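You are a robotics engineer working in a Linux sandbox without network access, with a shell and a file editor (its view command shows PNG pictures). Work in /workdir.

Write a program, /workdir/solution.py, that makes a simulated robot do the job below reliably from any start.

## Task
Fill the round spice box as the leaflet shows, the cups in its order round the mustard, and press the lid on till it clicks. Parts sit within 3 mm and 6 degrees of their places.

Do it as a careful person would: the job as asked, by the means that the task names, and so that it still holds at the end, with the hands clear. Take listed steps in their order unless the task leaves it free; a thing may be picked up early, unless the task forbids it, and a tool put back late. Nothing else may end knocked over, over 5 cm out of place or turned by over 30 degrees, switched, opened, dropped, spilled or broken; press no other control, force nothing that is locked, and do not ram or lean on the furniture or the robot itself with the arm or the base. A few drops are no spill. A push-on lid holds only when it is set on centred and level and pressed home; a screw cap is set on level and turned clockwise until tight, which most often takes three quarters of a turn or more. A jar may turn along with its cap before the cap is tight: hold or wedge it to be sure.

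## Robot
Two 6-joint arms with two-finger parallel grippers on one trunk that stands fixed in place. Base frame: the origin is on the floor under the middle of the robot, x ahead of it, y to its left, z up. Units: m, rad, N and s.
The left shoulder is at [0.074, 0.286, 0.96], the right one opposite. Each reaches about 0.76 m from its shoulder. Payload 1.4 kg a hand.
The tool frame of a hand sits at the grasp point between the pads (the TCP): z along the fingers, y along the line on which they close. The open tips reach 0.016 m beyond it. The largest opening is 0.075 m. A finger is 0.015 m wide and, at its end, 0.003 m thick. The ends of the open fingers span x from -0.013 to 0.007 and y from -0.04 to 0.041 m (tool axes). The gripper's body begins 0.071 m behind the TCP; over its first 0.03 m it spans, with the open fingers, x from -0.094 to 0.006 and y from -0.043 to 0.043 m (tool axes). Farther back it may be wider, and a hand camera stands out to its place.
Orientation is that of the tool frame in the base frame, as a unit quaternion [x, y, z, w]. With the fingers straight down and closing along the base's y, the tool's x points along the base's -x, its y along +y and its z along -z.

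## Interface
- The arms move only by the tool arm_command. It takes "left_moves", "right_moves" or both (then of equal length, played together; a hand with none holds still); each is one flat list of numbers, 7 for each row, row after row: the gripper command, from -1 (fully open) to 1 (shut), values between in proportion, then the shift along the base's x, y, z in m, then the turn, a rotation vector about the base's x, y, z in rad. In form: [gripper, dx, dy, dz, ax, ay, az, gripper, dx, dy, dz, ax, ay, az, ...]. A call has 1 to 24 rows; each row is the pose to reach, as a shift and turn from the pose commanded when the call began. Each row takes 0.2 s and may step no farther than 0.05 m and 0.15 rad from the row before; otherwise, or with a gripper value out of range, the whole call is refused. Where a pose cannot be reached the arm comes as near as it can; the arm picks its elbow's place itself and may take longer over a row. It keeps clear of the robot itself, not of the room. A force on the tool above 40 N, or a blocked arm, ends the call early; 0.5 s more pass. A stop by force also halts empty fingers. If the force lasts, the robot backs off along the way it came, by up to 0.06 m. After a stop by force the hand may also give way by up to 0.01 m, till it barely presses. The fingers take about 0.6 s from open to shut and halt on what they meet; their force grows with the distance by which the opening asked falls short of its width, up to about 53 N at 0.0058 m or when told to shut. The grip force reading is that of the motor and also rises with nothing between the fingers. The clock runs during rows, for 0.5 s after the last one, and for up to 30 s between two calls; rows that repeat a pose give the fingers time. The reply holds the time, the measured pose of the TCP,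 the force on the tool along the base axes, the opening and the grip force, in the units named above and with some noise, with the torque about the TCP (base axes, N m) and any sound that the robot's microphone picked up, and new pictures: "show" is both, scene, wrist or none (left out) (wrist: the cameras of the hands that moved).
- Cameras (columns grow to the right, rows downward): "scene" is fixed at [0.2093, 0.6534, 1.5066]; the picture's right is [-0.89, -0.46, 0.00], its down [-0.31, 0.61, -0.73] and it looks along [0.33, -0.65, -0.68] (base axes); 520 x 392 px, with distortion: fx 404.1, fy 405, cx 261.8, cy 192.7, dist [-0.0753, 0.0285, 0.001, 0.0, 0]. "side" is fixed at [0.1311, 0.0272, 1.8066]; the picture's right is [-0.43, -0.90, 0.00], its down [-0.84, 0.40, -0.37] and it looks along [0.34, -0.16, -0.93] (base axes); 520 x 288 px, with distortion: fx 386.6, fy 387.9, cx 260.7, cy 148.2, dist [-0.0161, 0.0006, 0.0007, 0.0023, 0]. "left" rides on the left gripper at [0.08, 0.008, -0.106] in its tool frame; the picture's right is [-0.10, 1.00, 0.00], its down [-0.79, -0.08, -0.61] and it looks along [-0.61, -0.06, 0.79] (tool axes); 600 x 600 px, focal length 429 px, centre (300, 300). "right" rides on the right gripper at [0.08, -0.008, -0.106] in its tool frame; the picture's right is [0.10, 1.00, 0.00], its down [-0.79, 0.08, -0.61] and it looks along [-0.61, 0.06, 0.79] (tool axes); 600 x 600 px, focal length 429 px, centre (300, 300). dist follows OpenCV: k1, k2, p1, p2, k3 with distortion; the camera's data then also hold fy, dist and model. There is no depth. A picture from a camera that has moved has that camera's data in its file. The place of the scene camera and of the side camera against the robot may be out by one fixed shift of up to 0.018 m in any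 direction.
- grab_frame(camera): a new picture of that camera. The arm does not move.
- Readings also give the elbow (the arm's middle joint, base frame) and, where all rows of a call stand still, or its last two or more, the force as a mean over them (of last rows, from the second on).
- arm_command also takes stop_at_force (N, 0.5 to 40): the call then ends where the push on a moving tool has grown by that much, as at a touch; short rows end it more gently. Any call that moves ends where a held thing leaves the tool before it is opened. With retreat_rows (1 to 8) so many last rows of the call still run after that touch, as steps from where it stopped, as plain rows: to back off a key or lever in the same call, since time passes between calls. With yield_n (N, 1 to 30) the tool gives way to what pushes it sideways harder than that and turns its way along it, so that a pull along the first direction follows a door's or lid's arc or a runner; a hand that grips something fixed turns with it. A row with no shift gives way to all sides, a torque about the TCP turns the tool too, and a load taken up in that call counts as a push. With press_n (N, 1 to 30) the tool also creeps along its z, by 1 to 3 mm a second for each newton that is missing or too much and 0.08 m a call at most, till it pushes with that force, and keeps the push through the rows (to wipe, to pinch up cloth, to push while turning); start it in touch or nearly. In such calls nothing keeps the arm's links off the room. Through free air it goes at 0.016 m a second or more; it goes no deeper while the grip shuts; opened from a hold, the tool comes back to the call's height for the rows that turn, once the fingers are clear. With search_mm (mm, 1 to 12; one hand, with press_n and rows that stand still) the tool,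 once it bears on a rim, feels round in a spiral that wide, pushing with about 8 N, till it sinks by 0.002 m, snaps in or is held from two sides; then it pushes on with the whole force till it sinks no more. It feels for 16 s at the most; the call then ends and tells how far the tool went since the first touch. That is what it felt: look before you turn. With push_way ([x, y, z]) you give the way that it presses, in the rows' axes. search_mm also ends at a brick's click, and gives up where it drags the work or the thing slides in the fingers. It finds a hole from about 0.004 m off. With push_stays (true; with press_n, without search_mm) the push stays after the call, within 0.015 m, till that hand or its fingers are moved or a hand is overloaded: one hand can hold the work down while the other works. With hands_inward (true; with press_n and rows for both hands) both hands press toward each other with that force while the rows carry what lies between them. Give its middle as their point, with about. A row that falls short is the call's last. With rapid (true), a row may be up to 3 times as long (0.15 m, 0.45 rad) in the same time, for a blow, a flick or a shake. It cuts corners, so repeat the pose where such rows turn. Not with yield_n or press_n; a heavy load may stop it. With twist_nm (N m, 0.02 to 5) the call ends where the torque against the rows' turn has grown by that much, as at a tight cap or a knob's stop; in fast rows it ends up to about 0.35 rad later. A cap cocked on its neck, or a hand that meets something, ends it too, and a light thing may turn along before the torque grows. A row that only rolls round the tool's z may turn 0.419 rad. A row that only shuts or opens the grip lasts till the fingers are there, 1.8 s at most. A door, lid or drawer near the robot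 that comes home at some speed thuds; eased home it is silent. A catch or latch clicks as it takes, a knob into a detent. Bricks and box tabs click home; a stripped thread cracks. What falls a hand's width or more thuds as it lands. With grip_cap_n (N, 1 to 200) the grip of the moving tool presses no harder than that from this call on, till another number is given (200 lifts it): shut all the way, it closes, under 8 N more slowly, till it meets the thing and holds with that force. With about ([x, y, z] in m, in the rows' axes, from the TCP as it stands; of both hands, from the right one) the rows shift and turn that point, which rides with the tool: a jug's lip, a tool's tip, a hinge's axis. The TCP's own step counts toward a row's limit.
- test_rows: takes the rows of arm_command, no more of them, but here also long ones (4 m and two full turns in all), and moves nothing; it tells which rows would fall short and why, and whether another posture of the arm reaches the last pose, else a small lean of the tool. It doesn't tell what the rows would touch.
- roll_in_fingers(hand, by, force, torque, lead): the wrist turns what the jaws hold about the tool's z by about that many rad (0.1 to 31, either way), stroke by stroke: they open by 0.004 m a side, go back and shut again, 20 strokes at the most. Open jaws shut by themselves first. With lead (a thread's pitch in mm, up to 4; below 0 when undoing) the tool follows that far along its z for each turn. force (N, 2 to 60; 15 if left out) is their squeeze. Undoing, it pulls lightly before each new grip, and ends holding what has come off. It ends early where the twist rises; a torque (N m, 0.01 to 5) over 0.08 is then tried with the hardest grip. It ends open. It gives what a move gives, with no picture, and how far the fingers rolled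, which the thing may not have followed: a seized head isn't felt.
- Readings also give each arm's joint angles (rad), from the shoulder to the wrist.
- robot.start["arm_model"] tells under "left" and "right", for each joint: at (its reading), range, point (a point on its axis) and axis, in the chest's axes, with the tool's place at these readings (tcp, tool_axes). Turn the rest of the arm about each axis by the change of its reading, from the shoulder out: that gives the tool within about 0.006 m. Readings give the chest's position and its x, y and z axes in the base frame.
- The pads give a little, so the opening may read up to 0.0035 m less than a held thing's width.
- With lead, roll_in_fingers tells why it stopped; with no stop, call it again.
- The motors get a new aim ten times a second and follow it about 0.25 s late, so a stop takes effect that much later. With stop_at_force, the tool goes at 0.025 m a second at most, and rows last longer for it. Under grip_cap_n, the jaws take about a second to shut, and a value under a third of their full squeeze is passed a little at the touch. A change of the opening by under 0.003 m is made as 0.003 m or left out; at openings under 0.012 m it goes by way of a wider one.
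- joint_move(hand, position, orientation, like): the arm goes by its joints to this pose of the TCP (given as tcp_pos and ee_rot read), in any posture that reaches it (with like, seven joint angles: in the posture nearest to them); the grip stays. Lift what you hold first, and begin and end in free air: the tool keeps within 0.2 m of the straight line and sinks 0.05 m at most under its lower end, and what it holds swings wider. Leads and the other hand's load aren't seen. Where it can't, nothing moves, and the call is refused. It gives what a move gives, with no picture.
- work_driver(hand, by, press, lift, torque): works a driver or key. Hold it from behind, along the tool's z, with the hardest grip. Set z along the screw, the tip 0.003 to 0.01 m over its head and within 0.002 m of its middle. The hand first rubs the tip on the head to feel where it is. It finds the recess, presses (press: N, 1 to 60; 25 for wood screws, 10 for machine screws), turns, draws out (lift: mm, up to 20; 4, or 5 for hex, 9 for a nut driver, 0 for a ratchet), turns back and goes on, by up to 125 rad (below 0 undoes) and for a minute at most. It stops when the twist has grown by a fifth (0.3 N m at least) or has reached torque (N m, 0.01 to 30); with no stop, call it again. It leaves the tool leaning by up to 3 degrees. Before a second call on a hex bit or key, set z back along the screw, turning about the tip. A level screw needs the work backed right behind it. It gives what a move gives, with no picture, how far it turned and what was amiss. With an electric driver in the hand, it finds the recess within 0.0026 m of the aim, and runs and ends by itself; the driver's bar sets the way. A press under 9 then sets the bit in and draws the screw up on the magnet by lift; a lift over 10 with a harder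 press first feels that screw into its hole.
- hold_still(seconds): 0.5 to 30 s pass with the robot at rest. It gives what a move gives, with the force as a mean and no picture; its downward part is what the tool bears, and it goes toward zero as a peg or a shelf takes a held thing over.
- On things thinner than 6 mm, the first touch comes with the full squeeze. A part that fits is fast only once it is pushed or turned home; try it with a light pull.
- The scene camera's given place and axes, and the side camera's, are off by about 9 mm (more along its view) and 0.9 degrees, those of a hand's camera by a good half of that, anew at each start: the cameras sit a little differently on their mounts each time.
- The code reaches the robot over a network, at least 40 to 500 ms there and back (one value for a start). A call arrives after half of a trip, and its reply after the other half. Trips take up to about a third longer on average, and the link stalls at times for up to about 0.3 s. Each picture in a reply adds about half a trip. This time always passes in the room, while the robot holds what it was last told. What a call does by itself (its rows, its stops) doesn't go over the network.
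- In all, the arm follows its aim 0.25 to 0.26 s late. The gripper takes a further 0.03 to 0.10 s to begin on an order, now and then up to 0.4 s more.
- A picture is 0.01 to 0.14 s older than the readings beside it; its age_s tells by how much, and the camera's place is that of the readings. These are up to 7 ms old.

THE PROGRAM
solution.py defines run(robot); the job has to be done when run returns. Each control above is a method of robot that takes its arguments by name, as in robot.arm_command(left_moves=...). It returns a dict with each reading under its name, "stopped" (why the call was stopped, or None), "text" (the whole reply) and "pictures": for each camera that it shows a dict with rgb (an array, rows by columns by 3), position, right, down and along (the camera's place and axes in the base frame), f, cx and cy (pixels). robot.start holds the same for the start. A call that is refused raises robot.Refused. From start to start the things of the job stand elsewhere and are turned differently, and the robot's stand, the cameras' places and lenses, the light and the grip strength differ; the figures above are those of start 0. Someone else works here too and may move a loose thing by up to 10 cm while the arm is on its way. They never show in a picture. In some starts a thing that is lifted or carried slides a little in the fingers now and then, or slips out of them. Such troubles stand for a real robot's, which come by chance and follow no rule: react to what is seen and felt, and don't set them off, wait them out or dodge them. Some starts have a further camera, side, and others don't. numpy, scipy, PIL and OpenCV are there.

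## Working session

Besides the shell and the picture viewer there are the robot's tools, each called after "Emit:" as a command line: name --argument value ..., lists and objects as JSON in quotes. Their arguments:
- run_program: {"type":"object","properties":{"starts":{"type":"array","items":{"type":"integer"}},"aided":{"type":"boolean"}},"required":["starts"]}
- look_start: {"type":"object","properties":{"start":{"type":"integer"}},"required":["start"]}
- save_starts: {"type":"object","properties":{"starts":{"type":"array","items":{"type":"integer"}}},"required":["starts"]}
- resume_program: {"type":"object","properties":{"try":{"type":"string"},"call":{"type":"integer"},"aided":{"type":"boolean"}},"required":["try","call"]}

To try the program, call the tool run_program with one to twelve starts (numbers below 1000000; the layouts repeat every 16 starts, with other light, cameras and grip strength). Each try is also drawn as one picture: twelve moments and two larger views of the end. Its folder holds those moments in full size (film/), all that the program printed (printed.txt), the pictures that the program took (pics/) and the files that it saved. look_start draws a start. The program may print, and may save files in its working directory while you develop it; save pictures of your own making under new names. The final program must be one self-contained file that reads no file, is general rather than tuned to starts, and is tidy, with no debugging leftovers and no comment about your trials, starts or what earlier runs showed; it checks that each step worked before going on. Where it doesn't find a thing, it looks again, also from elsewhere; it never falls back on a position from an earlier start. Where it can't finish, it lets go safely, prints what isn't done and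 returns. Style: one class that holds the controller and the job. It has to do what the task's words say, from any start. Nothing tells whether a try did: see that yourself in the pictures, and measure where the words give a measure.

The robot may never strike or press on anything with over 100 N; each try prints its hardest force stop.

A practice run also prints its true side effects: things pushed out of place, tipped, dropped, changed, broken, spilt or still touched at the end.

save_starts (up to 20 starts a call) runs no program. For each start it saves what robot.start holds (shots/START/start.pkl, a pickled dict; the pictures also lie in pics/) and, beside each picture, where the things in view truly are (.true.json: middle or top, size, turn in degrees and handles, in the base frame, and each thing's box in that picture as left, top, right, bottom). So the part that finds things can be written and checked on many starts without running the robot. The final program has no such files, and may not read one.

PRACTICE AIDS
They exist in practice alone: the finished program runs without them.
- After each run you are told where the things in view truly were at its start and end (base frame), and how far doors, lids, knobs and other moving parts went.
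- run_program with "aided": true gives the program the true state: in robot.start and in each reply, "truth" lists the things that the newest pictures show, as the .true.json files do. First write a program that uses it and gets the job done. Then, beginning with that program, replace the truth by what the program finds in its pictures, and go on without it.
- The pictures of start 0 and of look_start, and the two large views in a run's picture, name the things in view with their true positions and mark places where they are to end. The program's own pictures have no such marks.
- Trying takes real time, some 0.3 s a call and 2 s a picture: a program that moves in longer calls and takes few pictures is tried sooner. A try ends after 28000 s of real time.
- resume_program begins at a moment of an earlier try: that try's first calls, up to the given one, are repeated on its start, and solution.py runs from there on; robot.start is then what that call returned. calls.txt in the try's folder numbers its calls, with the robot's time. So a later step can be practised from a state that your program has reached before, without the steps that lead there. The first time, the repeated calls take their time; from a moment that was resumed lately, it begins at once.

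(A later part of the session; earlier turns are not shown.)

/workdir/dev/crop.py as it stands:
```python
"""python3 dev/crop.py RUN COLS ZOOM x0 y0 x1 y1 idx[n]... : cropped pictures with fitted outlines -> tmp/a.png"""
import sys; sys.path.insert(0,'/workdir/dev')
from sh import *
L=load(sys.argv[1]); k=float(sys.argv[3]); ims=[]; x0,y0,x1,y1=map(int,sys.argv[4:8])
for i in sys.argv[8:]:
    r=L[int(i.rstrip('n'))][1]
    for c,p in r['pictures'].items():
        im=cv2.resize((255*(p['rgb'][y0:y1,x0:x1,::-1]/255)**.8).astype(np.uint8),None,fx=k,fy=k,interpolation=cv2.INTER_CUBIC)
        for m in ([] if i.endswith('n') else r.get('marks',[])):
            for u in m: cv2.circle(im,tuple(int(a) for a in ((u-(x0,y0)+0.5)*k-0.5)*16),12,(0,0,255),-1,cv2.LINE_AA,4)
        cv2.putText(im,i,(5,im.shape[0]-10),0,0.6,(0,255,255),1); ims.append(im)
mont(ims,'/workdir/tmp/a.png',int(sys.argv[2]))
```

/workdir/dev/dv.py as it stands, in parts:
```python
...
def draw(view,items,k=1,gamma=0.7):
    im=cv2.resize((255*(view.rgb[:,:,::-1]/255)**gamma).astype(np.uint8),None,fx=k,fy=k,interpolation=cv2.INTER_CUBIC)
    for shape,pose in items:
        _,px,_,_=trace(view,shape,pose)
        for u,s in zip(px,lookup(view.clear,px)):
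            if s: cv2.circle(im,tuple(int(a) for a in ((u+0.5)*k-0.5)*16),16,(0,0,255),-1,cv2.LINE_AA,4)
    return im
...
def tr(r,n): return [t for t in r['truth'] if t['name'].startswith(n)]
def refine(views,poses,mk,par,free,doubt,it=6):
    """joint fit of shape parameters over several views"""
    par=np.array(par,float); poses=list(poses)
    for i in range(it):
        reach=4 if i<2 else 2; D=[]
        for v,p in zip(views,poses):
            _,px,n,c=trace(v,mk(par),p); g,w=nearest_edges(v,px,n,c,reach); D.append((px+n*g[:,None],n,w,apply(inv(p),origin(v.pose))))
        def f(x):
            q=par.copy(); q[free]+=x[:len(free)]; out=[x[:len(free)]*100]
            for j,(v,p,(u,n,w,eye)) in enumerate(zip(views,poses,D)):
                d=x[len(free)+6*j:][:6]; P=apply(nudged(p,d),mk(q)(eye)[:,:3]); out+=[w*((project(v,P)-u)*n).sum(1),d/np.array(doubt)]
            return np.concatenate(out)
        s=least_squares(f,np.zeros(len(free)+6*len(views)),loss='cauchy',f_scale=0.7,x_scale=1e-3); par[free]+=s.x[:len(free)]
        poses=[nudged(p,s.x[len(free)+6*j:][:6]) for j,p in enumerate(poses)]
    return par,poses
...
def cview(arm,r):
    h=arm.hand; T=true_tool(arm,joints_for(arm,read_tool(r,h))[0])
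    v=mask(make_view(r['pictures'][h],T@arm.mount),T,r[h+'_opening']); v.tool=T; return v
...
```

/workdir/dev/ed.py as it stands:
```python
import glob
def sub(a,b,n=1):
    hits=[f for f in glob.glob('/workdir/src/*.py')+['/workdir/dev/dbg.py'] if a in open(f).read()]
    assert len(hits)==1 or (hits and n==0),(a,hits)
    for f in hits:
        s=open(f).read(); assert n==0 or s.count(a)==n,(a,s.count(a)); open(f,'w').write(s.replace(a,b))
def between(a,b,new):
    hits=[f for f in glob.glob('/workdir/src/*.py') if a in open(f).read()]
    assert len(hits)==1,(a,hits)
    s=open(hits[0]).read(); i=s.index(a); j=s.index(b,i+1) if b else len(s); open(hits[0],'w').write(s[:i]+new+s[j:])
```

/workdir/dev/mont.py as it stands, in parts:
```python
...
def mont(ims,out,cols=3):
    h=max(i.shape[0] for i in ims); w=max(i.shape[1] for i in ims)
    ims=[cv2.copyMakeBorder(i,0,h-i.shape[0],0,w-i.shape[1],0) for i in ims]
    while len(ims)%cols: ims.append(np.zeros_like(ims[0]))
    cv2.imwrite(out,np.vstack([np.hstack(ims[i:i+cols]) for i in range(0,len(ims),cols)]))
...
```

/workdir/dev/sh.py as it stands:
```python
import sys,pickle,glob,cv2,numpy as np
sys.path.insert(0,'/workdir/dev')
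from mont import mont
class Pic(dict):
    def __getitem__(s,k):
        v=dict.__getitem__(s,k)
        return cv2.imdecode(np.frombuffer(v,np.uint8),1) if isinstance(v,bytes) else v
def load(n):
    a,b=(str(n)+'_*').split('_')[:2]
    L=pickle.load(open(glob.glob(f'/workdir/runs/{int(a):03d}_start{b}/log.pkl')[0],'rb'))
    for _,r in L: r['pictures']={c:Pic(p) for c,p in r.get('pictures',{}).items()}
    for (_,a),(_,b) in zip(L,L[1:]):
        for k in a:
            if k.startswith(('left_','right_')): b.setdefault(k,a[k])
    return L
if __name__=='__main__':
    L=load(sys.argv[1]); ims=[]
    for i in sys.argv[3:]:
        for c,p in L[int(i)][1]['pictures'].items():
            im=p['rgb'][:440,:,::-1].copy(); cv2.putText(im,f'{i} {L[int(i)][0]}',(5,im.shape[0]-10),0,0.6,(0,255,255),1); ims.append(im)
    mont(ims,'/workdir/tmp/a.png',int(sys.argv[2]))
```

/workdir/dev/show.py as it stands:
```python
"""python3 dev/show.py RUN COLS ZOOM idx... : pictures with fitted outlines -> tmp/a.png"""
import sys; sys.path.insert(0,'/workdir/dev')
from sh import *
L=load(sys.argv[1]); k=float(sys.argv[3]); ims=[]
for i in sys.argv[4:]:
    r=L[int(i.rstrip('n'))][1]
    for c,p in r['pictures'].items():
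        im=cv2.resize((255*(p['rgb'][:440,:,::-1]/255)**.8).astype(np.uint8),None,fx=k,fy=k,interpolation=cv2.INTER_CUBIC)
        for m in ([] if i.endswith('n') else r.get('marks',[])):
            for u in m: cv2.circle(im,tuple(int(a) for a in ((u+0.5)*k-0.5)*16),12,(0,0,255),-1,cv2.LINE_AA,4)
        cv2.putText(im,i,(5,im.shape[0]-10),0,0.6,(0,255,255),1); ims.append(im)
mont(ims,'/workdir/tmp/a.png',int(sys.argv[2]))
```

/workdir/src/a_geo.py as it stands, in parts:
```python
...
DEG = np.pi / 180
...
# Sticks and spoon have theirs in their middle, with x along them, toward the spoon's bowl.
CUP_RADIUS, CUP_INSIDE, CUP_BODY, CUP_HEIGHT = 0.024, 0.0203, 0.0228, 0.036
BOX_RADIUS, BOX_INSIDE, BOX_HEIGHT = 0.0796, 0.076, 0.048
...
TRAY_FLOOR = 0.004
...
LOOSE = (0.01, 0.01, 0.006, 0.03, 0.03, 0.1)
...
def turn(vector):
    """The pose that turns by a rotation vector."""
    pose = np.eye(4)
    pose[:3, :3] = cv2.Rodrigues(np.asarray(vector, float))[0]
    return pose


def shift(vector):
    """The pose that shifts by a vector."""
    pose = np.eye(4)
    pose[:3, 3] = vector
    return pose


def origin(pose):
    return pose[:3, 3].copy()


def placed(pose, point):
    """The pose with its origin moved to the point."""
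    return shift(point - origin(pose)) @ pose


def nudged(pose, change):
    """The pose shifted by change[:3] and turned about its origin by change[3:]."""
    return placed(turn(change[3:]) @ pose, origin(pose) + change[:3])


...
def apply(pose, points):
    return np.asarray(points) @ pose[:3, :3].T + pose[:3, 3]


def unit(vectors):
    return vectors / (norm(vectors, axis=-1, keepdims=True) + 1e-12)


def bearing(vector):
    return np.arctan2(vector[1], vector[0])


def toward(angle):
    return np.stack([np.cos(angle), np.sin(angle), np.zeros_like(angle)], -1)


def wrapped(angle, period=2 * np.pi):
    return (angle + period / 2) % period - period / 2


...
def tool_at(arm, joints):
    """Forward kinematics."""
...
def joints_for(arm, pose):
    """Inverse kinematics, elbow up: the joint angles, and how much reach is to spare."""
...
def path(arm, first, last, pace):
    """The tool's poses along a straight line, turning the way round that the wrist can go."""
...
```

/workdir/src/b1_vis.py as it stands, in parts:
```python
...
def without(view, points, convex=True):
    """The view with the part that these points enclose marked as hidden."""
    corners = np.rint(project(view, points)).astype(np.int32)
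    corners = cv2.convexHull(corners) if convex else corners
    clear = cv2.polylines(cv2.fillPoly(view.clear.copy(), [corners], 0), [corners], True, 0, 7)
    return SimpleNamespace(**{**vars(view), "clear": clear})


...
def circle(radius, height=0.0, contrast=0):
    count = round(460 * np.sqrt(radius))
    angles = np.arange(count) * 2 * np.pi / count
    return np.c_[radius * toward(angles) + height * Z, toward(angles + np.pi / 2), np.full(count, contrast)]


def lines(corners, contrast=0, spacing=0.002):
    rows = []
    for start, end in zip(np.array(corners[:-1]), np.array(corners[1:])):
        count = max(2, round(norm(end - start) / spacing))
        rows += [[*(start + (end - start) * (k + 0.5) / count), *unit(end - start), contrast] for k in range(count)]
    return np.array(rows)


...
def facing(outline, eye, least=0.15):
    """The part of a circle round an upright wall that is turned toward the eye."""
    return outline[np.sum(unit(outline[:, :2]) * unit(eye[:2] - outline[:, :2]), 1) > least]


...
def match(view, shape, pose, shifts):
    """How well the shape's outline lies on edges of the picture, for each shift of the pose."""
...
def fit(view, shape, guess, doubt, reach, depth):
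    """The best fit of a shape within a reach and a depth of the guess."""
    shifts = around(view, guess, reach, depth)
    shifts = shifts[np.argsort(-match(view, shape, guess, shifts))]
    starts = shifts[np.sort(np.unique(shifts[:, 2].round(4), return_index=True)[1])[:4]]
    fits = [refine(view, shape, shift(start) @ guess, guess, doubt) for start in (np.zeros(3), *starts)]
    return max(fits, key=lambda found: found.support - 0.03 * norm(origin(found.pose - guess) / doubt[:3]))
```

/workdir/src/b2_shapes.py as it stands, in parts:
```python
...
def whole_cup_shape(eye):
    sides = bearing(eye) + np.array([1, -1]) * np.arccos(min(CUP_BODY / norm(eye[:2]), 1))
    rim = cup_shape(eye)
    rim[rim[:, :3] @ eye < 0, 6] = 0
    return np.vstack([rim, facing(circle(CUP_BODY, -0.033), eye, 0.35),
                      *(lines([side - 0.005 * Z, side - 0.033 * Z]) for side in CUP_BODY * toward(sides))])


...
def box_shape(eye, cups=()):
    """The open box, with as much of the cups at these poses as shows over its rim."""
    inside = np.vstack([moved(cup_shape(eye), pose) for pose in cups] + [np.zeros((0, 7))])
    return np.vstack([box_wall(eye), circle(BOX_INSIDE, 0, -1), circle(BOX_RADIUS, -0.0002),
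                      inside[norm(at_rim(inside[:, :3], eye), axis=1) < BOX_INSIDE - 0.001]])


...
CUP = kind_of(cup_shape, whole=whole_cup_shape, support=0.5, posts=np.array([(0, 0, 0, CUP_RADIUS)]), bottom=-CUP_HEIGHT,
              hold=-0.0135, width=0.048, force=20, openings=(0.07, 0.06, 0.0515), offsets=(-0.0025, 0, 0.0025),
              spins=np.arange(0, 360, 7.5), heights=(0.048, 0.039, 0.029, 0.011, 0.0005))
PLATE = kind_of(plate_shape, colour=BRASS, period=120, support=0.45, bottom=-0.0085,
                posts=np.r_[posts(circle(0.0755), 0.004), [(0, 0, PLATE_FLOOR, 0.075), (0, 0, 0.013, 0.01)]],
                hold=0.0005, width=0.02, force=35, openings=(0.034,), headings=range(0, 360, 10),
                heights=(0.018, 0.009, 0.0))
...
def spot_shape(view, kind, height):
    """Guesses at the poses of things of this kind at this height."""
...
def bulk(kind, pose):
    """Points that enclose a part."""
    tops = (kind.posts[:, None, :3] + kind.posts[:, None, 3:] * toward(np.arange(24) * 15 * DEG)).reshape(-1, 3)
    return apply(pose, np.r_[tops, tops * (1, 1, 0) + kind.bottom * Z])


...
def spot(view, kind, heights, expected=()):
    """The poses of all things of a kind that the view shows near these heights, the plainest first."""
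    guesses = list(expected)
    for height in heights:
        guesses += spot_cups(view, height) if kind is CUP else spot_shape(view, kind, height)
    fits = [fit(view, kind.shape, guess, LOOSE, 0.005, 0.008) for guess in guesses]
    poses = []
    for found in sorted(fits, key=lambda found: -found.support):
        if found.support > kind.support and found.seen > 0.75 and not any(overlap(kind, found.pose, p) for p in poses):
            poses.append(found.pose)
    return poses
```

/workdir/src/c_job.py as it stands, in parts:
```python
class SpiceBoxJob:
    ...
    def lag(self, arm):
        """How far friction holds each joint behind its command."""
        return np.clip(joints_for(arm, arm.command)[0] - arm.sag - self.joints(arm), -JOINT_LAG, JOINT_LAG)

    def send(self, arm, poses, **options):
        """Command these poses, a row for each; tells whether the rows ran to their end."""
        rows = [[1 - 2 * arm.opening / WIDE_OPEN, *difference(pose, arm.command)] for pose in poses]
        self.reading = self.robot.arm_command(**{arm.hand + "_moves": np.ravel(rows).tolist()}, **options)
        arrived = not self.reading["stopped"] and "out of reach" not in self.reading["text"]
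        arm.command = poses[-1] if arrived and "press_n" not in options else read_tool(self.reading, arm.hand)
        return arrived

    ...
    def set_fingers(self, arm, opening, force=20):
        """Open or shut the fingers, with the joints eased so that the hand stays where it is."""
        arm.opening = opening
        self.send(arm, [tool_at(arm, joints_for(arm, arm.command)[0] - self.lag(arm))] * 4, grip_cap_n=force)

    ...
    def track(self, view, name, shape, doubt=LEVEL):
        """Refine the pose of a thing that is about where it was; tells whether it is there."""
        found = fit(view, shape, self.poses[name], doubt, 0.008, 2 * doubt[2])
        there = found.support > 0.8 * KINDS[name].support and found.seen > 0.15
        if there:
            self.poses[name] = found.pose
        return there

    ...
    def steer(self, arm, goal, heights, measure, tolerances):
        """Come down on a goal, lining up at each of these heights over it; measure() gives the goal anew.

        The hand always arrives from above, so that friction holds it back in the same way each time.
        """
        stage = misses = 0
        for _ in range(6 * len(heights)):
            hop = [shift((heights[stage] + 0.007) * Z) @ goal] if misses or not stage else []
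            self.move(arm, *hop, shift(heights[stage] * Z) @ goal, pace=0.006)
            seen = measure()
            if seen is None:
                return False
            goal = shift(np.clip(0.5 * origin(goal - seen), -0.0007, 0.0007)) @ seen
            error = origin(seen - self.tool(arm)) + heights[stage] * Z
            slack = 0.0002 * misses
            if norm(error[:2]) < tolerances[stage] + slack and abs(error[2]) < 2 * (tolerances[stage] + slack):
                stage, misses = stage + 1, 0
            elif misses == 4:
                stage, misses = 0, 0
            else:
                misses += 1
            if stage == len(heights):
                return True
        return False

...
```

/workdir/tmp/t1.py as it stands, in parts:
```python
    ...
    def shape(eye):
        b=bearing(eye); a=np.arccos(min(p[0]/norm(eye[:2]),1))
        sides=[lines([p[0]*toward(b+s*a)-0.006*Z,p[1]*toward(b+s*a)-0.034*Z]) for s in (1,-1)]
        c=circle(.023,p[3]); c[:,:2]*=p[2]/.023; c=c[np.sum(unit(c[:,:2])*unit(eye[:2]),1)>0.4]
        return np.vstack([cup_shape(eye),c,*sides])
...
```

```bash
cd /workdir && f=$(ls runs/018*/dbg.txt); grep -E "PICK|LOST|FAILED|!!|PACK|cal|END" $f | cut -c1-170 | head -40; grep packed $f | tail -7; sed -n '/cal left/,$p' $f | head -32 | cut -c1-200
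```

```text
21 cal right 0.7799 [-0.0 -0.4 0.6 -1.2 -0.0 -2.0] [-4.3 8.0 6.6 4.4 0.3 1.3] [76.1 -11.8 -103.3]
58 PACK ('mustard', 'urad dal', 'chilli', 'turmeric', 'chana dal', 'fennel', 'cumin')
60 PICK mustard try 1 [497.4 -281.7 780.3] t 113.4
90 PICK urad dal try 1 [584.4 -181.9 781.3] t 156.3
93 LOST  urad  0.14/1.00 [1.6 6.2 4.6][0.0 0.0 0.0]
93 STEER FAILED
101 PICK urad dal try 2 [657.9 -200.4 781.6] t 174.2
115 PICK urad dal try 3 [659.5 -198.2 784.4] t 197.2
153 PICK chilli try 1 [497.8 -181.5 781.0] t 255.1
225 PICK turmeric try 1 [413.4 -181.5 781.5] t 352.6
265 PICK chana dal try 1 [411.9 -281.9 780.3] t 407.0
309 PICK urad dal try 4 [365.7 21.7 782.5] t 475.4
337 PICK fennel try 1 [497.4 -381.3 780.9] t 517.5
363 PICK turmeric try 2 [447.1 53.8 783.8] t 557.0
435 STEER FAILED
444 PICK chana dal try 2 [466.7 1.1 782.3] t 670.2
494 PICK fennel try 2 [429.5 -35.0 781.5] t 744.4
532 PICK cumin try 1 [410.7 -381.4 780.5] t 801.5
564 PICK cumin try 2 [383.4 -23.5 782.3] t 849.5
596 PICK fennel try 3 [433.9 -33.0 781.9] t 894.4
641 cal left 0.7849 [-0.0 0.4 0.1 5.7 0.5 -0.6] [-14.4 1.6 -2.7 -7.3 0.0 3.4] [82.9 7.5 -103.3]
651 PACK ('plate',)
656 PICK plate try 1 [436.3 254.2 754.7] t 1005.3
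680 LOST  plate 0.66/0.64 [-0.0 0.6 0.5][0.0 -0.0 -0.0] box 0.88/0.14 [0.1 0.1 -0.0][0.0 -0.0 -0.3]
680 STEER FAILED
690 PICK plate try 2 [438.0 254.3 749.6] t 1075.1
708 LOST  plate 0.61/0.64 [0.9 0.0 0.3][-0.7 -0.1 -0.2] box 0.86/0.13 [-0.0 0.1 -0.0][0.0 -0.0 -0.2]
708 STEER FAILED
718 PICK plate try 3 [438.1 253.2 755.0] t 1143.0
748 LOST  plate 0.67/0.64 [0.4 -0.1 -0.6][0.2 0.2 0.0] box 0.87/0.14 [0.3 0.1 0.0][-0.0 -0.0 -0.1]
748 STEER FAILED
758 PICK plate try 4 [440.4 254.4 755.1] t 1224.5
784 LOST  plate 0.69/0.64 [-0.2 -0.6 0.4][-0.2 -0.2 -0.0] box 0.84/0.14 [0.1 -0.0 0.0][-0.0 -0.0 -0.1]
784 STEER FAILED
794 PICK plate try 5 [440.6 253.9 754.8] t 1302.1
812 LOST  plate 0.70/0.65 [-0.1 1.0 -2.2][1.5 -0.2 0.3] box 0.85/0.11 [0.1 0.1 0.0][-0.0 -0.0 -0.1]
812 STEER FAILED
822 PICK plate try 6 [440.7 251.3 744.4] t 1369.5
840 LOST  plate 0.68/0.63 [-0.3 0.1 -0.9][2.0 -0.0 0.0] box 0.85/0.11 [0.2 0.3 0.0][0.0 -0.0 -0.2]
840 STEER FAILED
620   packed mustard True [-1.0 0.2 0.0][0.0 0.0 0.5] est-true [-0.2 0.7 0.0] yaw 0.0 tilt 0
620   packed urad dal True [-0.9 0.4 0.0][0.0 -0.0 -0.5] est-true [0.1 -0.3 0.5] yaw -0.0 tilt 0
620   packed chilli True [-0.5 -1.2 -0.0][-0.0 0.0 0.4] est-true [0.5 0.8 0.6] yaw -0.0 tilt 0
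620   packed turmeric True [-1.8 -0.2 -0.0][0.0 0.0 0.4] est-true [0.7 -0.0 0.1] yaw 0.0 tilt 0
620   packed chana dal True [-1.7 0.5 0.0][-0.0 -0.0 0.5] est-true [0.1 -0.1 -0.5] yaw -0.0 tilt 0
620   packed fennel True [-0.8 -1.7 -0.0][0.0 0.0 0.5] est-true [-1.0 0.2 -0.6] yaw 0.0 tilt 0
620   packed cumin True [-0.6 -0.9 -0.0][0.0 0.0 0.5] est-true [-0.1 0.7 -0.1] yaw 0.0 tilt 0
641 cal left 0.7849 [-0.0 0.4 0.1 5.7 0.5 -0.6] [-14.4 1.6 -2.7 -7.3 0.0 3.4] [82.9 7.5 -103.3]
643 notice box 0 False 0.36 0.31 0.28 0.26 0.25 0.25
645 notice box 1 True 0.78 0.30 0.28 0.27 0.27 0.26 0.24
647 notice box 1 True 0.79 0.79 0.29 0.28 0.27 0.27 0.26
649 notice lid 1 True 0.85 0.35 0.34 0.30 0.28 0.27
651 notice lid 1 True 0.82 0.81 0.34 0.32 0.24 0.21 0.20
651 PACK ('plate',)
654 notice plate 1 True 0.73 0.34 0.32 0.31 0.30 0.21
656 notice plate 1 True 0.77 0.53 0.49 0.34 0.32 0.31 0.29
656 PICK plate try 1 [436.3 254.2 754.7] t 1005.3
659   at [0.8 -0.6 42.0][0.6 -0.6 -0.4]  plate 0.75/0.85 [-0.3 1.0 -0.5][-0.4 0.5 0.4]  Fz 1
661   at [-0.3 -2.6 19.2][0.4 -0.1 -0.4]  plate 0.74/0.81 [0.3 1.3 -0.2][-0.3 0.2 0.3]  Fz -0
663   at [-1.3 -0.2 18.4][-0.0 0.2 0.2]  plate 0.74/0.82 [-0.2 -0.2 -0.2][-0.1 0.1 -0.2]  Fz 1
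665   at [0.9 -0.5 0.9][-0.1 -0.2 0.1]  plate 0.70/0.80 [-0.0 0.1 -0.1][0.0 0.0 0.1]  Fz 1
666 fingers 0 0.0187 31.2
672   at [1.8 0.7 19.2][1.1 0.2 0.2]  plate 0.68/0.66 [0.9 0.2 0.6][0.9 0.4 0.1] box 0.84/0.22 [0.3 -0.2 -0.0][0.0 -0.0 0.1] est-true [-0.3 0.0 0.7] yaw -0.1 tilt 1 Fz 0
674   at [0.1 1.1 13.6][0.3 0.5 0.6]  plate 0.71/0.66 [0.2 0.2 -0.2][-0.1 -0.0 -0.1] box 0.81/0.17 [0.0 0.0 -0.0][0.0 -0.0 -0.5] est-true [-0.0 0.1 1.1] yaw -0.1 tilt 1 Fz -1
676   at [-0.4 1.7 16.1][0.4 0.5 -0.2]  plate 0.69/0.65 [1.1 1.2 0.1][0.1 0.0 0.3] box 0.82/0.20 [-0.0 0.0 -0.0][0.0 -0.0 0.5] est-true [-0.5 -0.3 0.6] yaw -0.5 tilt 1 Fz -1
678   at [0.0 0.5 15.0][0.1 0.1 -0.2]  plate 0.67/0.65 [-0.1 -0.5 -0.2][-0.1 -0.0 -0.1] box 0.82/0.18 [0.0 0.0 -0.0][0.0 -0.0 0.0] est-true [-0.0 0.4 1.5] yaw -0.4 tilt 0 Fz -0
680 LOST  plate 0.66/0.64 [-0.0 0.6 0.5][0.0 -0.0 -0.0] box 0.88/0.14 [0.1 0.1 -0.0][0.0 -0.0 -0.3]
680 STEER FAILED
684 fingers 0.034 0.0338 0.1
687 notice plate 1 True 0.69 0.46 0.43 0.43 0.40 0.39 0.37
690 notice plate 1 True 0.49 0.47 0.33 0.33 0.32 0.31 0.30
690 PICK plate try 2 [438.0 254.3 749.6] t 1075.1
693   at [1.0 -0.7 40.8][-0.0 -0.4 0.9]  plate 0.48/0.86 [0.1 1.1 1.5][0.1 0.1 -0.9]  Fz 0
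695   at [0.4 -0.6 19.7][0.2 -0.4 0.1]  plate 0.47/0.83 [0.0 -0.7 0.2][-0.2 0.0 0.0]  Fz -0
697   at [-1.1 -1.4 -0.4][0.1 0.1 0.0]  plate 0.44/0.80 [0.2 1.2 0.2][-0.2 0.1 0.1]  Fz 1
699   at [0.2 -1.1 -1.1][0.5 -0.2 -0.2]  plate 0.47/0.79 [-0.4 0.4 1.1][-0.6 0.2 0.2]  Fz -1
700 fingers 0 0.019 31.3
706   at [-0.5 -0.5 18.5][1.7 -2.7 -0.6]  plate 0.64/0.63 [-0.8 -0.0 1.2][1.7 -2.7 -0.5] box 0.82/0.19 [-0.3 0.8 -0.0][0.0 -0.0 0.2] est-true [0.2 -0.1 1.0] yaw 0.3 tilt 2 Fz -1
708 LOST  plate 0.61/0.64 [0.9 0.0 0.3][-0.7 -0.1 -0.2] box 0.86/0.13 [-0.0 0.1 -0.0][0.0 -0.0 -0.2]
```

```bash
cd /workdir && f=$(ls runs/018*/dbg.txt); cat > dev/q.sh <<'E'
#!/bin/bash
# dev/q.sh RUN FROM TO [short]: lines of dbg.txt
awk -v a=$2 -v b=$3 '$1>=a && $1<=b' /workdir/runs/*$1*/dbg.txt | if [ -n "$4" ]; then sed -E 's/( [0-9.]+\/[0-9.]+) \[[^]]*\]\[[^]]*\]/\1/g; s/\]\[[^]]*\]/]/; s/ yaw -?0.0//; s/ +/ /g; s/est-true/e/'; else cat; fi | cut -c1-210
E
chmod +x dev/q.sh; dev/q.sh 018_ 101 114 s;  dev/q.sh 018_ 153 310 s
```

```text
101 notice urad dal 1 True 
101 PICK urad dal try 2 [657.9 -200.4 781.6] t 174.2
104 at [0.2 -0.4 41.6] urad 0.87/1.00 Fz 1
106 at [1.4 -0.1 21.7] urad 0.89/1.00 Fz 0
108 at [0.5 -0.3 0.4] urad 0.87/1.00 Fz 0
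109 fingers 0 0.0537 0.1
110 fingers 0.07 0.0698 0.0
113 notice box 1 True 0.64 0.63 0.30 0.22
113 notice mustard 1 True 
113 packed mustard True [-0.0 -0.2 -0.0] e [-0.2 0.2 0.0] tilt 0
153 notice chilli 1 True 
153 PICK chilli try 1 [497.8 -181.5 781.0] t 255.1
156 at [1.1 1.8 42.3] chill 0.97/1.00 Fz 0
158 at [0.1 1.3 20.3] chill 0.98/1.00 Fz 1
160 at [0.6 1.2 1.2] chill 0.98/1.00 Fz 1
162 at [0.0 0.6 1.0] chill 0.98/1.00 Fz -1
163 fingers 0 0.051 0.1
167 at [1.1 -1.6 51.1] chill 0.78/0.79 box 0.77/0.61 e [0.8 -2.0 2.0] tilt 1 Fz -0
169 at [-0.3 -1.2 46.6] chill 0.82/0.79 box 0.79/0.60 e [0.6 -1.6 1.7] tilt 1 Fz -1
171 at [-0.9 -0.7 36.5] box 0.80/0.60 e [1.0 -1.0 1.6] tilt 1 Fz -1
173 at [0.2 -0.3 40.9] chill 0.84/0.79 box 0.78/0.60 e [0.2 -1.6 2.1] tilt 0 Fz -0
175 at [0.5 -1.5 39.2] box 0.80/0.61 e [0.5 -1.8 1.5] tilt 3 Fz 5
177 at [1.0 -2.2 38.4] box 0.79/0.61 e [0.8 -2.5 1.7] tilt 4 Fz 5
179 at [-0.1 -2.0 23.6] box 0.81/0.55 e [0.7 -2.3 1.9] tilt 4 Fz -1
181 at [-0.4 -2.2 26.6] box 0.82/0.55 e [1.6 -2.4 2.0] tilt 4 Fz 1
183 at [-0.4 -2.2 24.5] box 0.79/0.55 e [1.5 -2.5 1.8] tilt 4 Fz -0
185 at [0.2 1.3 46.7] chill 0.83/0.79 box 0.79/0.58 e [2.1 -3.7 1.4] tilt 5 Fz -0
187 at [-0.4 1.1 48.2] chill 0.87/0.79 box 0.79/0.60 e [1.5 -2.2 1.4] tilt 1 Fz -0
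189 at [0.6 1.5 44.2] chill 0.86/0.78 box 0.79/0.60 e [1.5 -2.7 2.5] tilt 1 Fz 0
191 at [0.0 0.5 44.3] chill 0.87/0.78 box 0.81/0.60 e [0.9 -2.7 1.5] tilt 1 Fz 3
193 at [0.1 1.0 44.7] chill 0.87/0.78 box 0.81/0.61 e [0.9 -2.3 1.8] tilt 1 Fz 2
195 at [-0.2 1.0 44.6] chill 0.87/0.78 box 0.82/0.61 e [1.7 -2.3 1.7] tilt 1 Fz 2
197 at [0.1 1.1 44.7] chill 0.86/0.78 box 0.82/0.61 e [1.0 -2.1 1.9] tilt 1 Fz 5
199 at [0.5 -0.5 41.8] chill 0.89/0.78 box 0.83/0.62 e [1.4 -0.8 2.0] tilt 0 Fz -1
201 at [0.1 -0.1 43.9] chill 0.88/0.78 box 0.81/0.61 e [1.2 -1.4 2.1] tilt 1 Fz -1
203 at [-0.3 -0.4 43.5] chill 0.88/0.78 box 0.83/0.62 e [1.7 -1.6 1.8] tilt 0 Fz -1
205 at [-0.6 -0.4 44.3] chill 0.89/0.78 box 0.83/0.62 e [1.4 -0.7 2.4] tilt 0 Fz -1
207 at [-1.5 -1.3 42.7] chill 0.86/0.78 box 0.80/0.62 e [1.6 -1.5 1.9] tilt 1 Fz -0
209 at [-0.1 0.3 47.1] chill 0.87/0.78 box 0.80/0.61 e [0.9 -1.9 2.3] tilt 0 Fz -1
211 at [-0.1 -0.6 41.9] chill 0.88/0.78 box 0.82/0.62 e [0.9 -0.9 2.1] tilt 0 Fz -0
213 at [-0.2 -0.7 39.8] box 0.82/0.61 e [0.8 -0.9 2.1] tilt 0 Fz 0
215 at [-0.2 -0.4 29.0] box 0.79/0.58 e [0.9 -0.6 2.3] tilt 0 Fz 1
217 at [0.1 0.3 12.2] box 0.75/0.53 e [1.1 -1.0 2.5] tilt 0 Fz 0
219 at [0.4 0.6 1.0] box 0.74/0.54 e [0.5 -0.6 2.3] tilt 0 Fz 1
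220 fingers 0.0515 0.052 0.0
223 notice box 1 True 0.67 0.67 0.32 0.24 0.24
223 notice mustard 3 True 
223 packed mustard True [-0.1 -0.1 -0.0] e [-1.1 0.2 0.0] tilt 0
223 packed urad dal True [-0.8 2.3 0.0] e [-0.3 0.9 0.5] tilt 0
223 packed chilli True [-1.1 -0.9 -0.0] e [-0.4 0.2 0.7] tilt 0
225 notice turmeric 3 True 
225 PICK turmeric try 1 [413.4 -181.5 781.5] t 352.6
228 at [2.9 1.3 42.9] turme 0.95/1.00 Fz 0
230 at [1.7 0.8 20.6] turme 0.95/1.00 Fz -0
232 at [1.3 0.3 1.3] turme 0.96/1.00 Fz 1
234 at [2.0 1.1 0.8] turme 0.96/1.00 Fz -0
236 at [-0.7 0.1 -0.2] turme 0.95/1.00 Fz 1
237 fingers 0 0.048 0.0
241 at [1.5 -3.6 46.6] turme 0.83/0.81 box 0.85/0.53 e [-1.5 -1.3 1.2] tilt 1 Fz 1
243 at [2.3 0.9 52.2] turme 0.81/0.81 box 0.87/0.48 e [-0.6 -1.8 2.0] tilt 0 Fz 0
245 at [-0.4 0.5 45.5] turme 0.84/0.81 box 0.88/0.52 e [-0.2 -1.3 1.3] tilt 0 Fz -2
247 at [-0.8 1.2 42.8] turme 0.80/0.81 box 0.90/0.52 e [0.4 -1.7 1.5] tilt 0 Fz -1
249 at [-1.1 0.3 40.2] box 0.89/0.53 e [0.1 -1.4 1.9] tilt 1 Fz 1
251 at [-1.0 -1.1 26.7] box 0.87/0.52 e [-0.7 -2.0 1.4] tilt 5 Fz -1
253 at [-1.5 -0.7 29.7] box 0.91/0.53 e [-0.2 -1.6 1.4] tilt 4 Fz -0
255 at [-0.8 -1.2 26.4] box 0.89/0.52 e [-0.6 -2.0 1.2] tilt 5 Fz -0
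257 at [-0.3 -1.0 8.9] box 0.88/0.54 e [-0.1 -1.9 1.7] tilt 4 Fz 0
259 at [0.6 0.0 1.2] box 0.83/0.52 e [-0.2 -0.8 1.0] tilt 2 Fz 1
260 fingers 0.0515 0.052 0.0
263 notice box 1 True 0.69 0.69 0.28 0.23 0.23
263 notice mustard 4 True 
263 packed mustard True [0.1 -0.0 -0.0] e [-0.1 0.0 0.0] tilt 0
263 packed urad dal True [-0.3 2.6 0.0] e [-0.5 0.1 0.6] tilt 0
263 packed chilli True [-0.6 -1.0 -0.0] e [-0.0 -0.2 0.7] tilt 0
263 packed turmeric True [-1.7 0.5 0.0] e [0.4 0.3 0.1] tilt 0
265 notice chana dal 2 True 
265 PICK chana dal try 1 [411.9 -281.9 780.3] t 407.0
268 at [1.8 0.4 42.2] chana 0.95/1.00 Fz 1
270 at [1.3 0.3 20.7] chana 0.96/1.00 Fz 1
272 at [1.0 0.7 1.3] chana 0.96/1.00 Fz 0
274 at [0.9 0.3 0.3] chana 0.96/1.00 Fz 0
275 fingers 0 0.0512 0.0
279 at [-0.9 2.6 48.1] chana 0.78/0.80 box 0.83/0.52 e [0.6 -1.1 -0.7] tilt 0 Fz -1
281 at [-1.3 1.2 49.9] chana 0.79/0.80 box 0.83/0.52 e [1.1 -0.7 -0.0] tilt 0 Fz -1
283 at [-1.1 0.8 44.4] chana 0.74/0.80 box 0.81/0.54 e [1.3 -0.9 -0.4] tilt 1 Fz -0
285 at [0.4 0.0 48.1] chana 0.76/0.80 box 0.82/0.54 e [0.8 -0.8 0.1] tilt 0 Fz -1
287 at [0.1 0.2 38.5] box 0.82/0.59 e [1.6 -0.4 0.5] tilt 1 Fz -0
289 at [-1.3 -0.7 27.2] box 0.82/0.62 e [1.0 -0.6 0.0] tilt 1 Fz -0
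291 at [0.0 0.1 32.9] box 0.81/0.61 e [1.4 -0.7 -0.1] tilt 0 Fz -1
293 at [0.0 -0.3 27.9] box 0.84/0.62 e [1.3 -0.3 -0.2] tilt 0 Fz -3
295 at [-1.7 -1.2 7.9] box 0.85/0.53 e [0.7 0.0 0.0] tilt 1 Fz -1
297 at [-0.3 0.1 10.9] box 0.84/0.52 e [0.1 -0.6 -0.0] tilt 0 Fz -0
299 at [0.6 0.6 2.9] box 0.85/0.48 e [0.0 -0.2 0.1] tilt 0 Fz -1
301 at [1.4 -0.3 0.5] box 0.83/0.47 e [0.9 0.1 -0.3] tilt 0 Fz -0
303 at [1.0 -0.4 0.9] box 0.83/0.47 e [0.4 0.0 0.1] tilt 0 Fz 1
304 fingers 0.0515 0.0517 0.1
307 notice box 1 True 0.72 0.72 0.29 0.29 0.26 0.24
307 notice mustard 5 True 
307 packed mustard True [0.0 0.0 0.0] e [-0.1 0.0 0.0] tilt 0
307 packed urad dal False [-0.0 2.8 0.0] e [-0.5 0.1 0.6] tilt 0
307 packed chilli True [-0.4 -1.1 -0.0] e [0.1 -0.1 0.6] tilt 0
307 packed turmeric False [-2.1 0.2 0.0] e [0.7 0.5 -0.1] tilt 0
307 packed chana dal True [0.4 0.2 0.0] e [-0.7 -0.2 -0.6] tilt 0
309 notice urad dal 4 True 
309 PICK urad dal try 4 [365.7 21.7 782.5] t 475.4
```

```bash
cd /workdir && python3 dev/crop.py 18 2 3.2 210 150 400 370 162 209 && cp tmp/a.png tmp/b.png && python3 dev/show.py 18 1 2 209 && python3 -c "
import cv2,numpy as np
a=cv2.imread('tmp/a.png');b=cv2.imread('tmp/b.png');w=min(a.shape[1],b.shape[1]);cv2.imwrite('tmp/a.png',np.r_[b[:,:w],a[200:,:w]])"
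```

```text
(no output)
```

View /workdir/tmp/a.png

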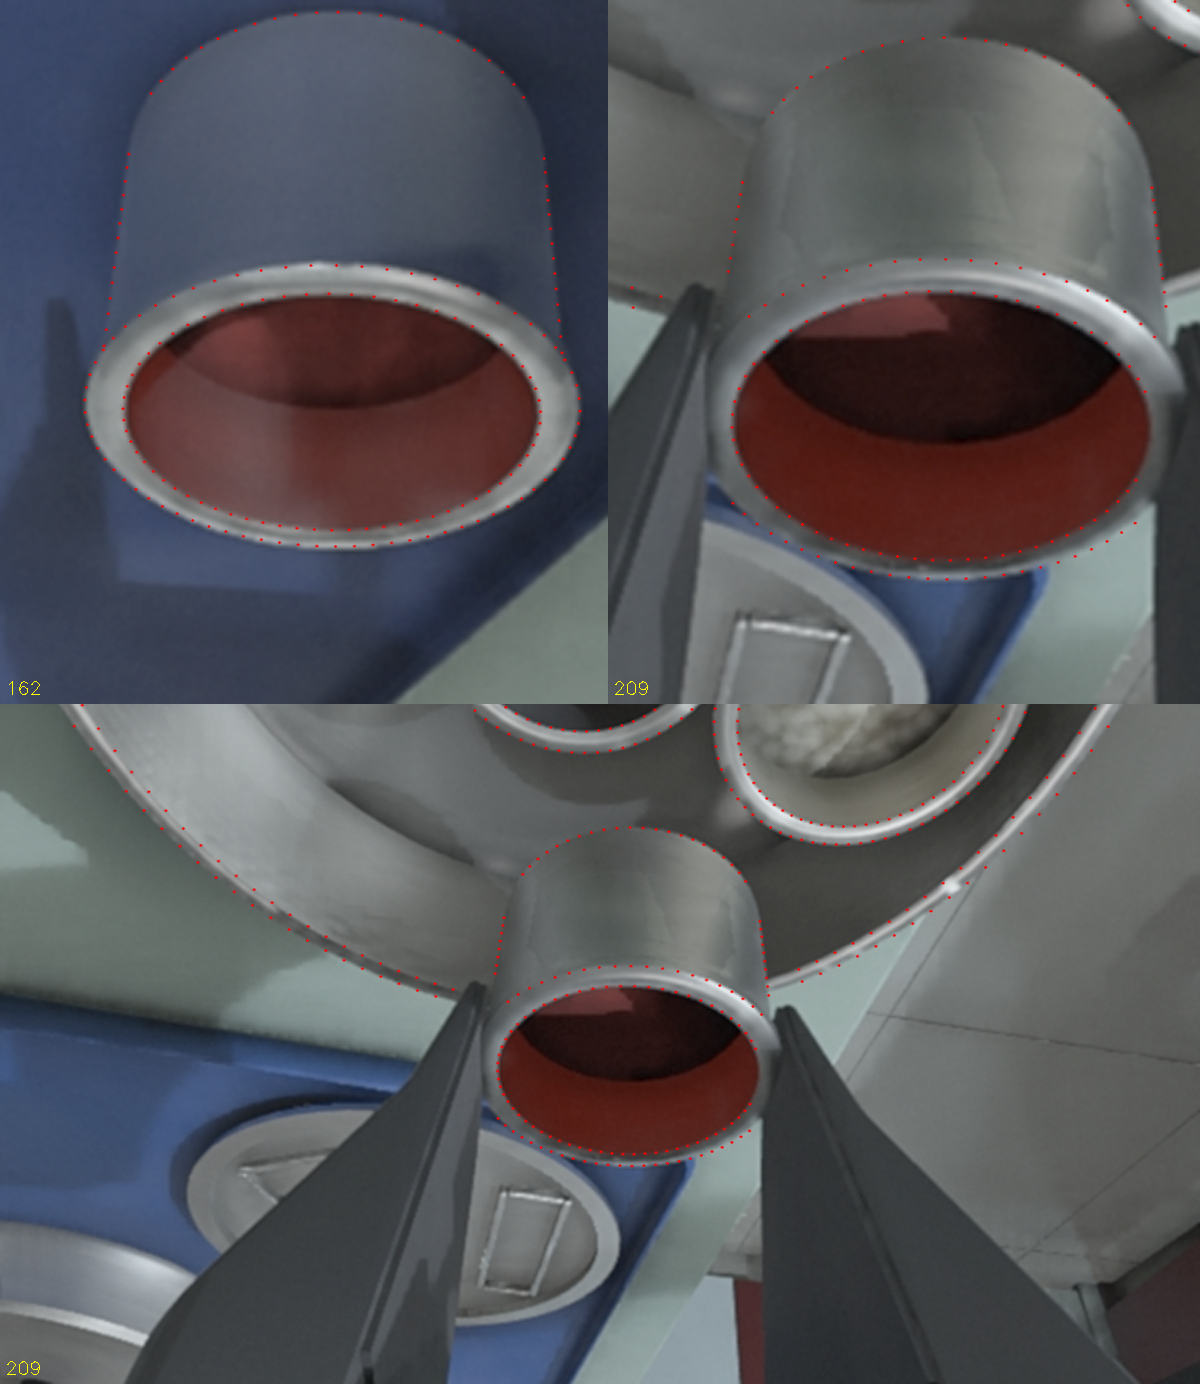

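```bash
cd /workdir && sed -i 's/^def refine(views/def refine_all(views/' dev/dv.py && cat > tmp/t3.py <<'E'
import sys,re; sys.path.insert(0,'dev')
from dv import *
L=load(18); S=pickle.loads(L[58][1]['state']); arm=S['right']
def mk(p):
    def shape(eye):
        b=bearing(eye); a=np.arccos(min(.0228/norm(eye[:2]),1))
        sides=[lines([p[2]*toward(b+s*a)-0.005*Z,p[2]*toward(b+s*a)-0.033*Z]) for s in (1,-1)]
        c=facing(circle(.023,p[3]),eye,.35); c[:,:2]*=p[2]/.023
        o=circle(.024,0,1); o[:,:2]*=p[0]/.024; i=circle(.0203,0,-1); i[:,:2]*=p[1]/.0203
        rim=np.r_[o,i]; rim[rim[:,:3]@eye<0,6]=0
        return np.vstack([rim,c,*sides])
    return shape
D={}
for l in open(glob.glob('runs/018*/dbg.txt')[0]):
    m=re.match(r'(\d+)   at \S+ \S+ (\S+)\]\[.*?\]  (\w+) .* box ',l)
    if not m or float(m[2])<43 or m[3]=='plate': continue
    r=L[int(m[1])][1]; v=cview(arm,r); n=m[3]
    b=np.array(tr(r,'round')[0]['centre'])+.024*Z; c=np.array(tr(r,n)[0]['centre'])+.018*Z
    cups=[shift(np.r_[(np.array(t['centre'])-b)[:2],-.008]) for t in r['truth'] if t['name'].endswith('cup') and t['centre'][2]<.77 and norm(np.array(t['centre'])-b)<.07]
    f=fit(v,whole_cup_shape,shift(c),LOOSE,0.012,0.008)
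    B=fit(without(v,bulk(CUP,f.pose)),lambda e:box_shape(e,cups),shift(b-c+origin(f.pose)),(.004,.004,.004,.01,.01,.02),0.006,0.004)
    D.setdefault(n,[]).append((v,placed(f.pose,apply(B.pose,c-b)),f.pose))
pickle.dump({n:[(v.picture['rgb'],v.pose,v.clear,p) for v,p,_ in d[:5]] for n,d in D.items()},open('tmp/held.pkl','wb'))
for n,d in D.items():
    d=d[::max(len(d)//4,1)][:4]
    print(n,len(d),'along ray',np.array([origin(f-p)@unit(origin(p-v.pose)) for v,p,f in d])*1000,end=' ')
    P=[placed(f,origin(v.pose)+unit(origin(f-v.pose))*norm(origin(p-v.pose))) for v,p,f in d]
    par,Q=refine_all([x[0] for x in d],P,mk,[.024,.0203,.0228,-.033],[0,1,2,3],[2e-5]*3+[.02]*3); print(par*1000)
E
python3 tmp/t3.py
```

```text
musta 1 along ray [-0.94] [ 24.12  20.37  23.02 -33.59]
urad 4 along ray [-1.24 -1.29 -1.24 -1.11] [ 24.13  20.42  22.95 -33.58]
chill 4 along ray [-1.75 -0.03 -0.4  -1.42] [ 24.17  20.26  22.99 -33.44]
turme 4 along ray [-0.08  0.37 -1.52 -2.08] [ 24.14  20.31  23.05 -33.35]
chana 4 along ray [-0.08 -0.76 -0.81 -0.73] [ 23.89  20.36  22.96 -33.58]
fenne 4 along ray [-1.62 -0.9  -0.44 -1.13] [ 24.17  20.4   23.02 -33.38]
cumin 3 along ray [-0.24 -1.22 -0.48] [ 24.13  20.31  23.   -33.11]
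```

```bash
cd /workdir && ls runs/018*/film; python3 -c "
import cv2,glob
a=cv2.imread(glob.glob('runs/018*/film.png')[0]);print(a.shape)"
```

```text
00_0s.png
01_56s.png
02_96s.png
03_150s.png
04_217s.png
05_341s.png
06_472s.png
07_691s.png
08_809s.png
09_999s.png
10_1170s.png
11_1437s.png
(1000, 1280, 3)
```

View /workdir/runs/018_start2/film.png

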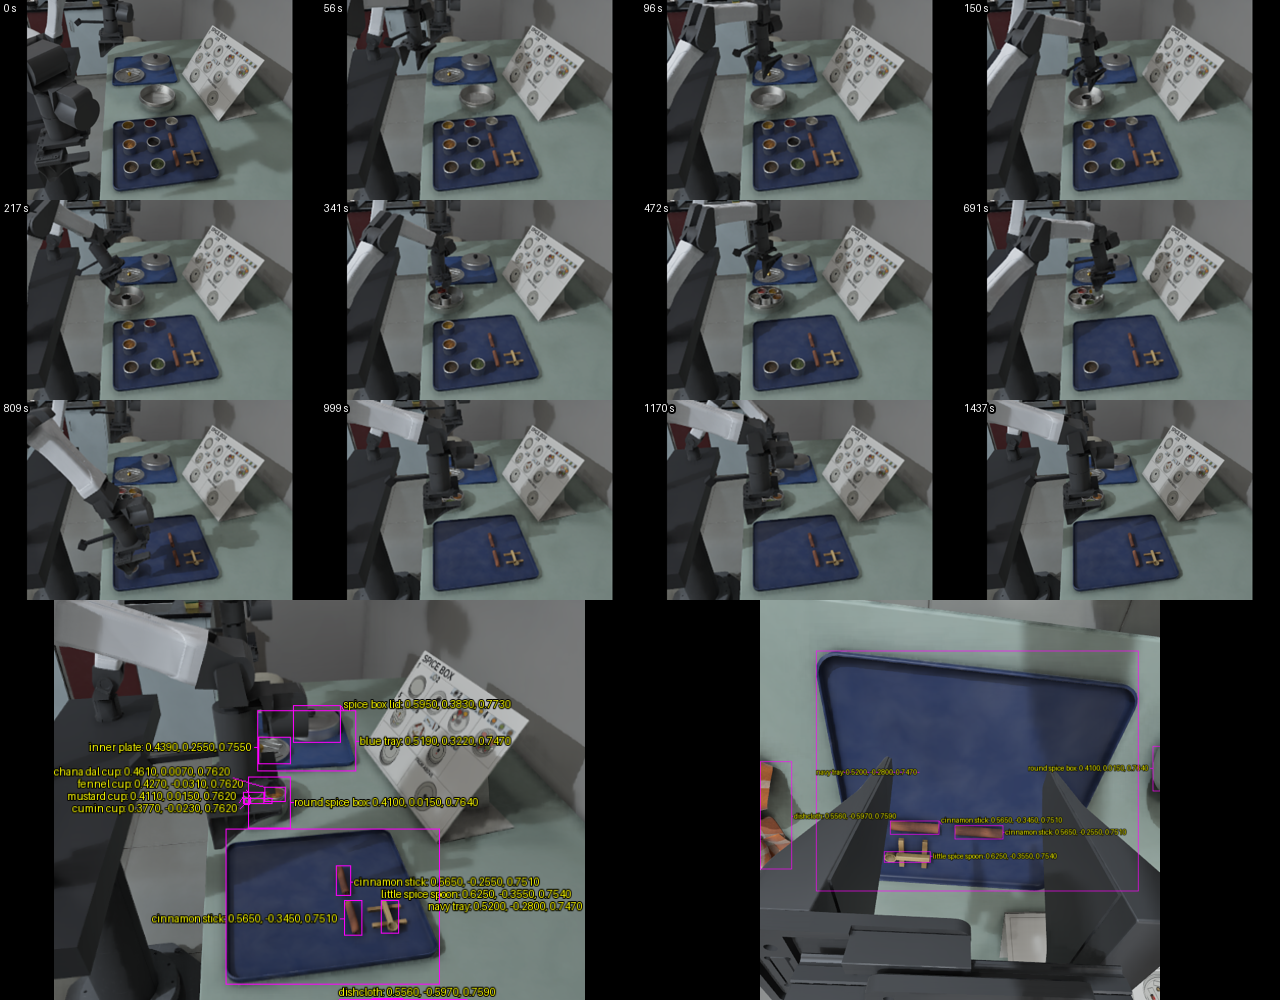

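```bash
cd /workdir && cat > tmp/e.py <<'E'
import sys; sys.path.insert(0,'dev')
from ed import *
sub('''        arm.opening = opening
        self.send(arm, [tool_at(arm, joints_for(arm, arm.command)[0] - self.lag(arm))] * 4, grip_cap_n=force)''','''        self.send(arm, [tool_at(arm, joints_for(arm, arm.command)[0] - self.lag(arm))])
        arm.opening = opening
        self.send(arm, [arm.command] * 4, grip_cap_n=force)''')
sub('0.024, 0.0203, 0.0228, 0.036','0.0241, 0.0204, 0.023, 0.036')
sub('circle(CUP_BODY, -0.033)','circle(CUP_BODY, -0.0335)')
sub('heights=(0.048, 0.039, 0.029, 0.011, 0.0005)','heights=(0.051, 0.026, 0.01, 0.0005)')
sub('''            slack = 0.0002 * misses
            if norm(error[:2]) < tolerances[stage] + slack and abs(error[2]) < 2 * (tolerances[stage] + slack):
''','''            level = 0.0015 if stage == len(heights) - 1 else 0.0045
            if max(norm(error[:2]) - tolerances[stage], abs(error[2]) - level) < 0.0002 * misses:
''')
sub('''def nudged(pose, change):''','''def levelled(pose):
    return placed(turn(Z * bearing(pose[:3, 0])), origin(pose))


def nudged(pose, change):''')
sub('guesses = list(expected)','guesses = [levelled(pose) for pose in expected]')
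sub('found.seen > 0.15','found.seen > 0.05')
E
python3 tmp/e.py; cat > tmp/t4.py <<'E'
import sys,re,time; sys.path.insert(0,'dev')
from dv import *
L=load(18); S=pickle.loads(L[651][1]['state']); arm=S['left']; ims=[]
for i in (654,656,690,718,822):
    r=L[i][1]; v=cview(arm,r); v.steel=arm.steel; t=tr(r,'inner')[0]; c=np.array(t['centre'])-.002*Z; t0=time.time()
    G=spot_shape(v,PLATE,S['table']+TRAY_FLOOR-PLATE.bottom); print(i,'%.1f s'%(time.time()-t0))
    for g in G[:2]:
        f=fit(v,plate_shape,g,LOOSE,.005,.008)
        print('  ',(origin(g)-c)*1000,'%.1f'%(wrapped(bearing(g[:3,0])-t['yaw']*DEG,np.pi/6)/DEG),'->',(origin(f.pose)-c)*1000,'%.1f'%(wrapped(bearing(f.pose[:3,0])-t['yaw']*DEG,np.pi/6)/DEG),f.pose[:2,2]/DEG,'%.2f'%f.support)
        if g is G[0] and i in(654,690): ims.append(draw(v,[(plate_shape,f.pose)],1.1)[:480])
mont(ims,'tmp/a.png',2)
E
python3 tmp/t4.py
```

```text
654 3.9 s
   [ 0.64  3.07 -0.65] -1.0 -> [ 0.33 -3.86  2.08] -1.1 [-1.17 -0.4 ] 0.73
   [-23.16 -16.53  -0.65] -1.0 -> [-23.33 -15.97   0.42] -0.9 [-1.18 -0.74] 0.34
656 4.0 s
   [ 0.46  3.97 -0.65] -1.0 -> [ 0.95 -3.04 -4.13] 0.2 [ 0.78 -3.84] 0.49
   [-23.34 -15.63  -0.65] -1.0 -> [-23.44 -15.81   0.64] -0.8 [-1.06 -0.81] 0.34
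690 4.0 s
   [-0.2   4.59 -0.65] -1.0 -> [-0.05 -2.67 -3.42] -0.1 [ 0.46 -3.84] 0.49
   [-24.   -15.01  -0.65] -1.0 -> [-24.22 -15.31   0.08] -0.8 [-1.   -1.03] 0.33
718 4.0 s
   [ 1.05  5.06 -0.65] 0.0 -> [ 0.92 -2.95 -4.08] 0.1 [ 0.82 -3.85] 0.49
   [-24.15 -15.94  -0.65] 0.0 -> [-23.38 -15.6   -0.8 ] -0.9 [-1.3  -0.41] 0.32
822 4.2 s
   [ 1.35  5.87 -0.65] 0.0 -> [ 1.06 -1.51 -5.91] -0.6 [ 0.08 -2.73] 0.42
   [-23.85 -15.13  -0.65] 0.0 -> [-24.19 -14.79  -0.26] -1.4 [-0.91 -0.83] 0.31
```

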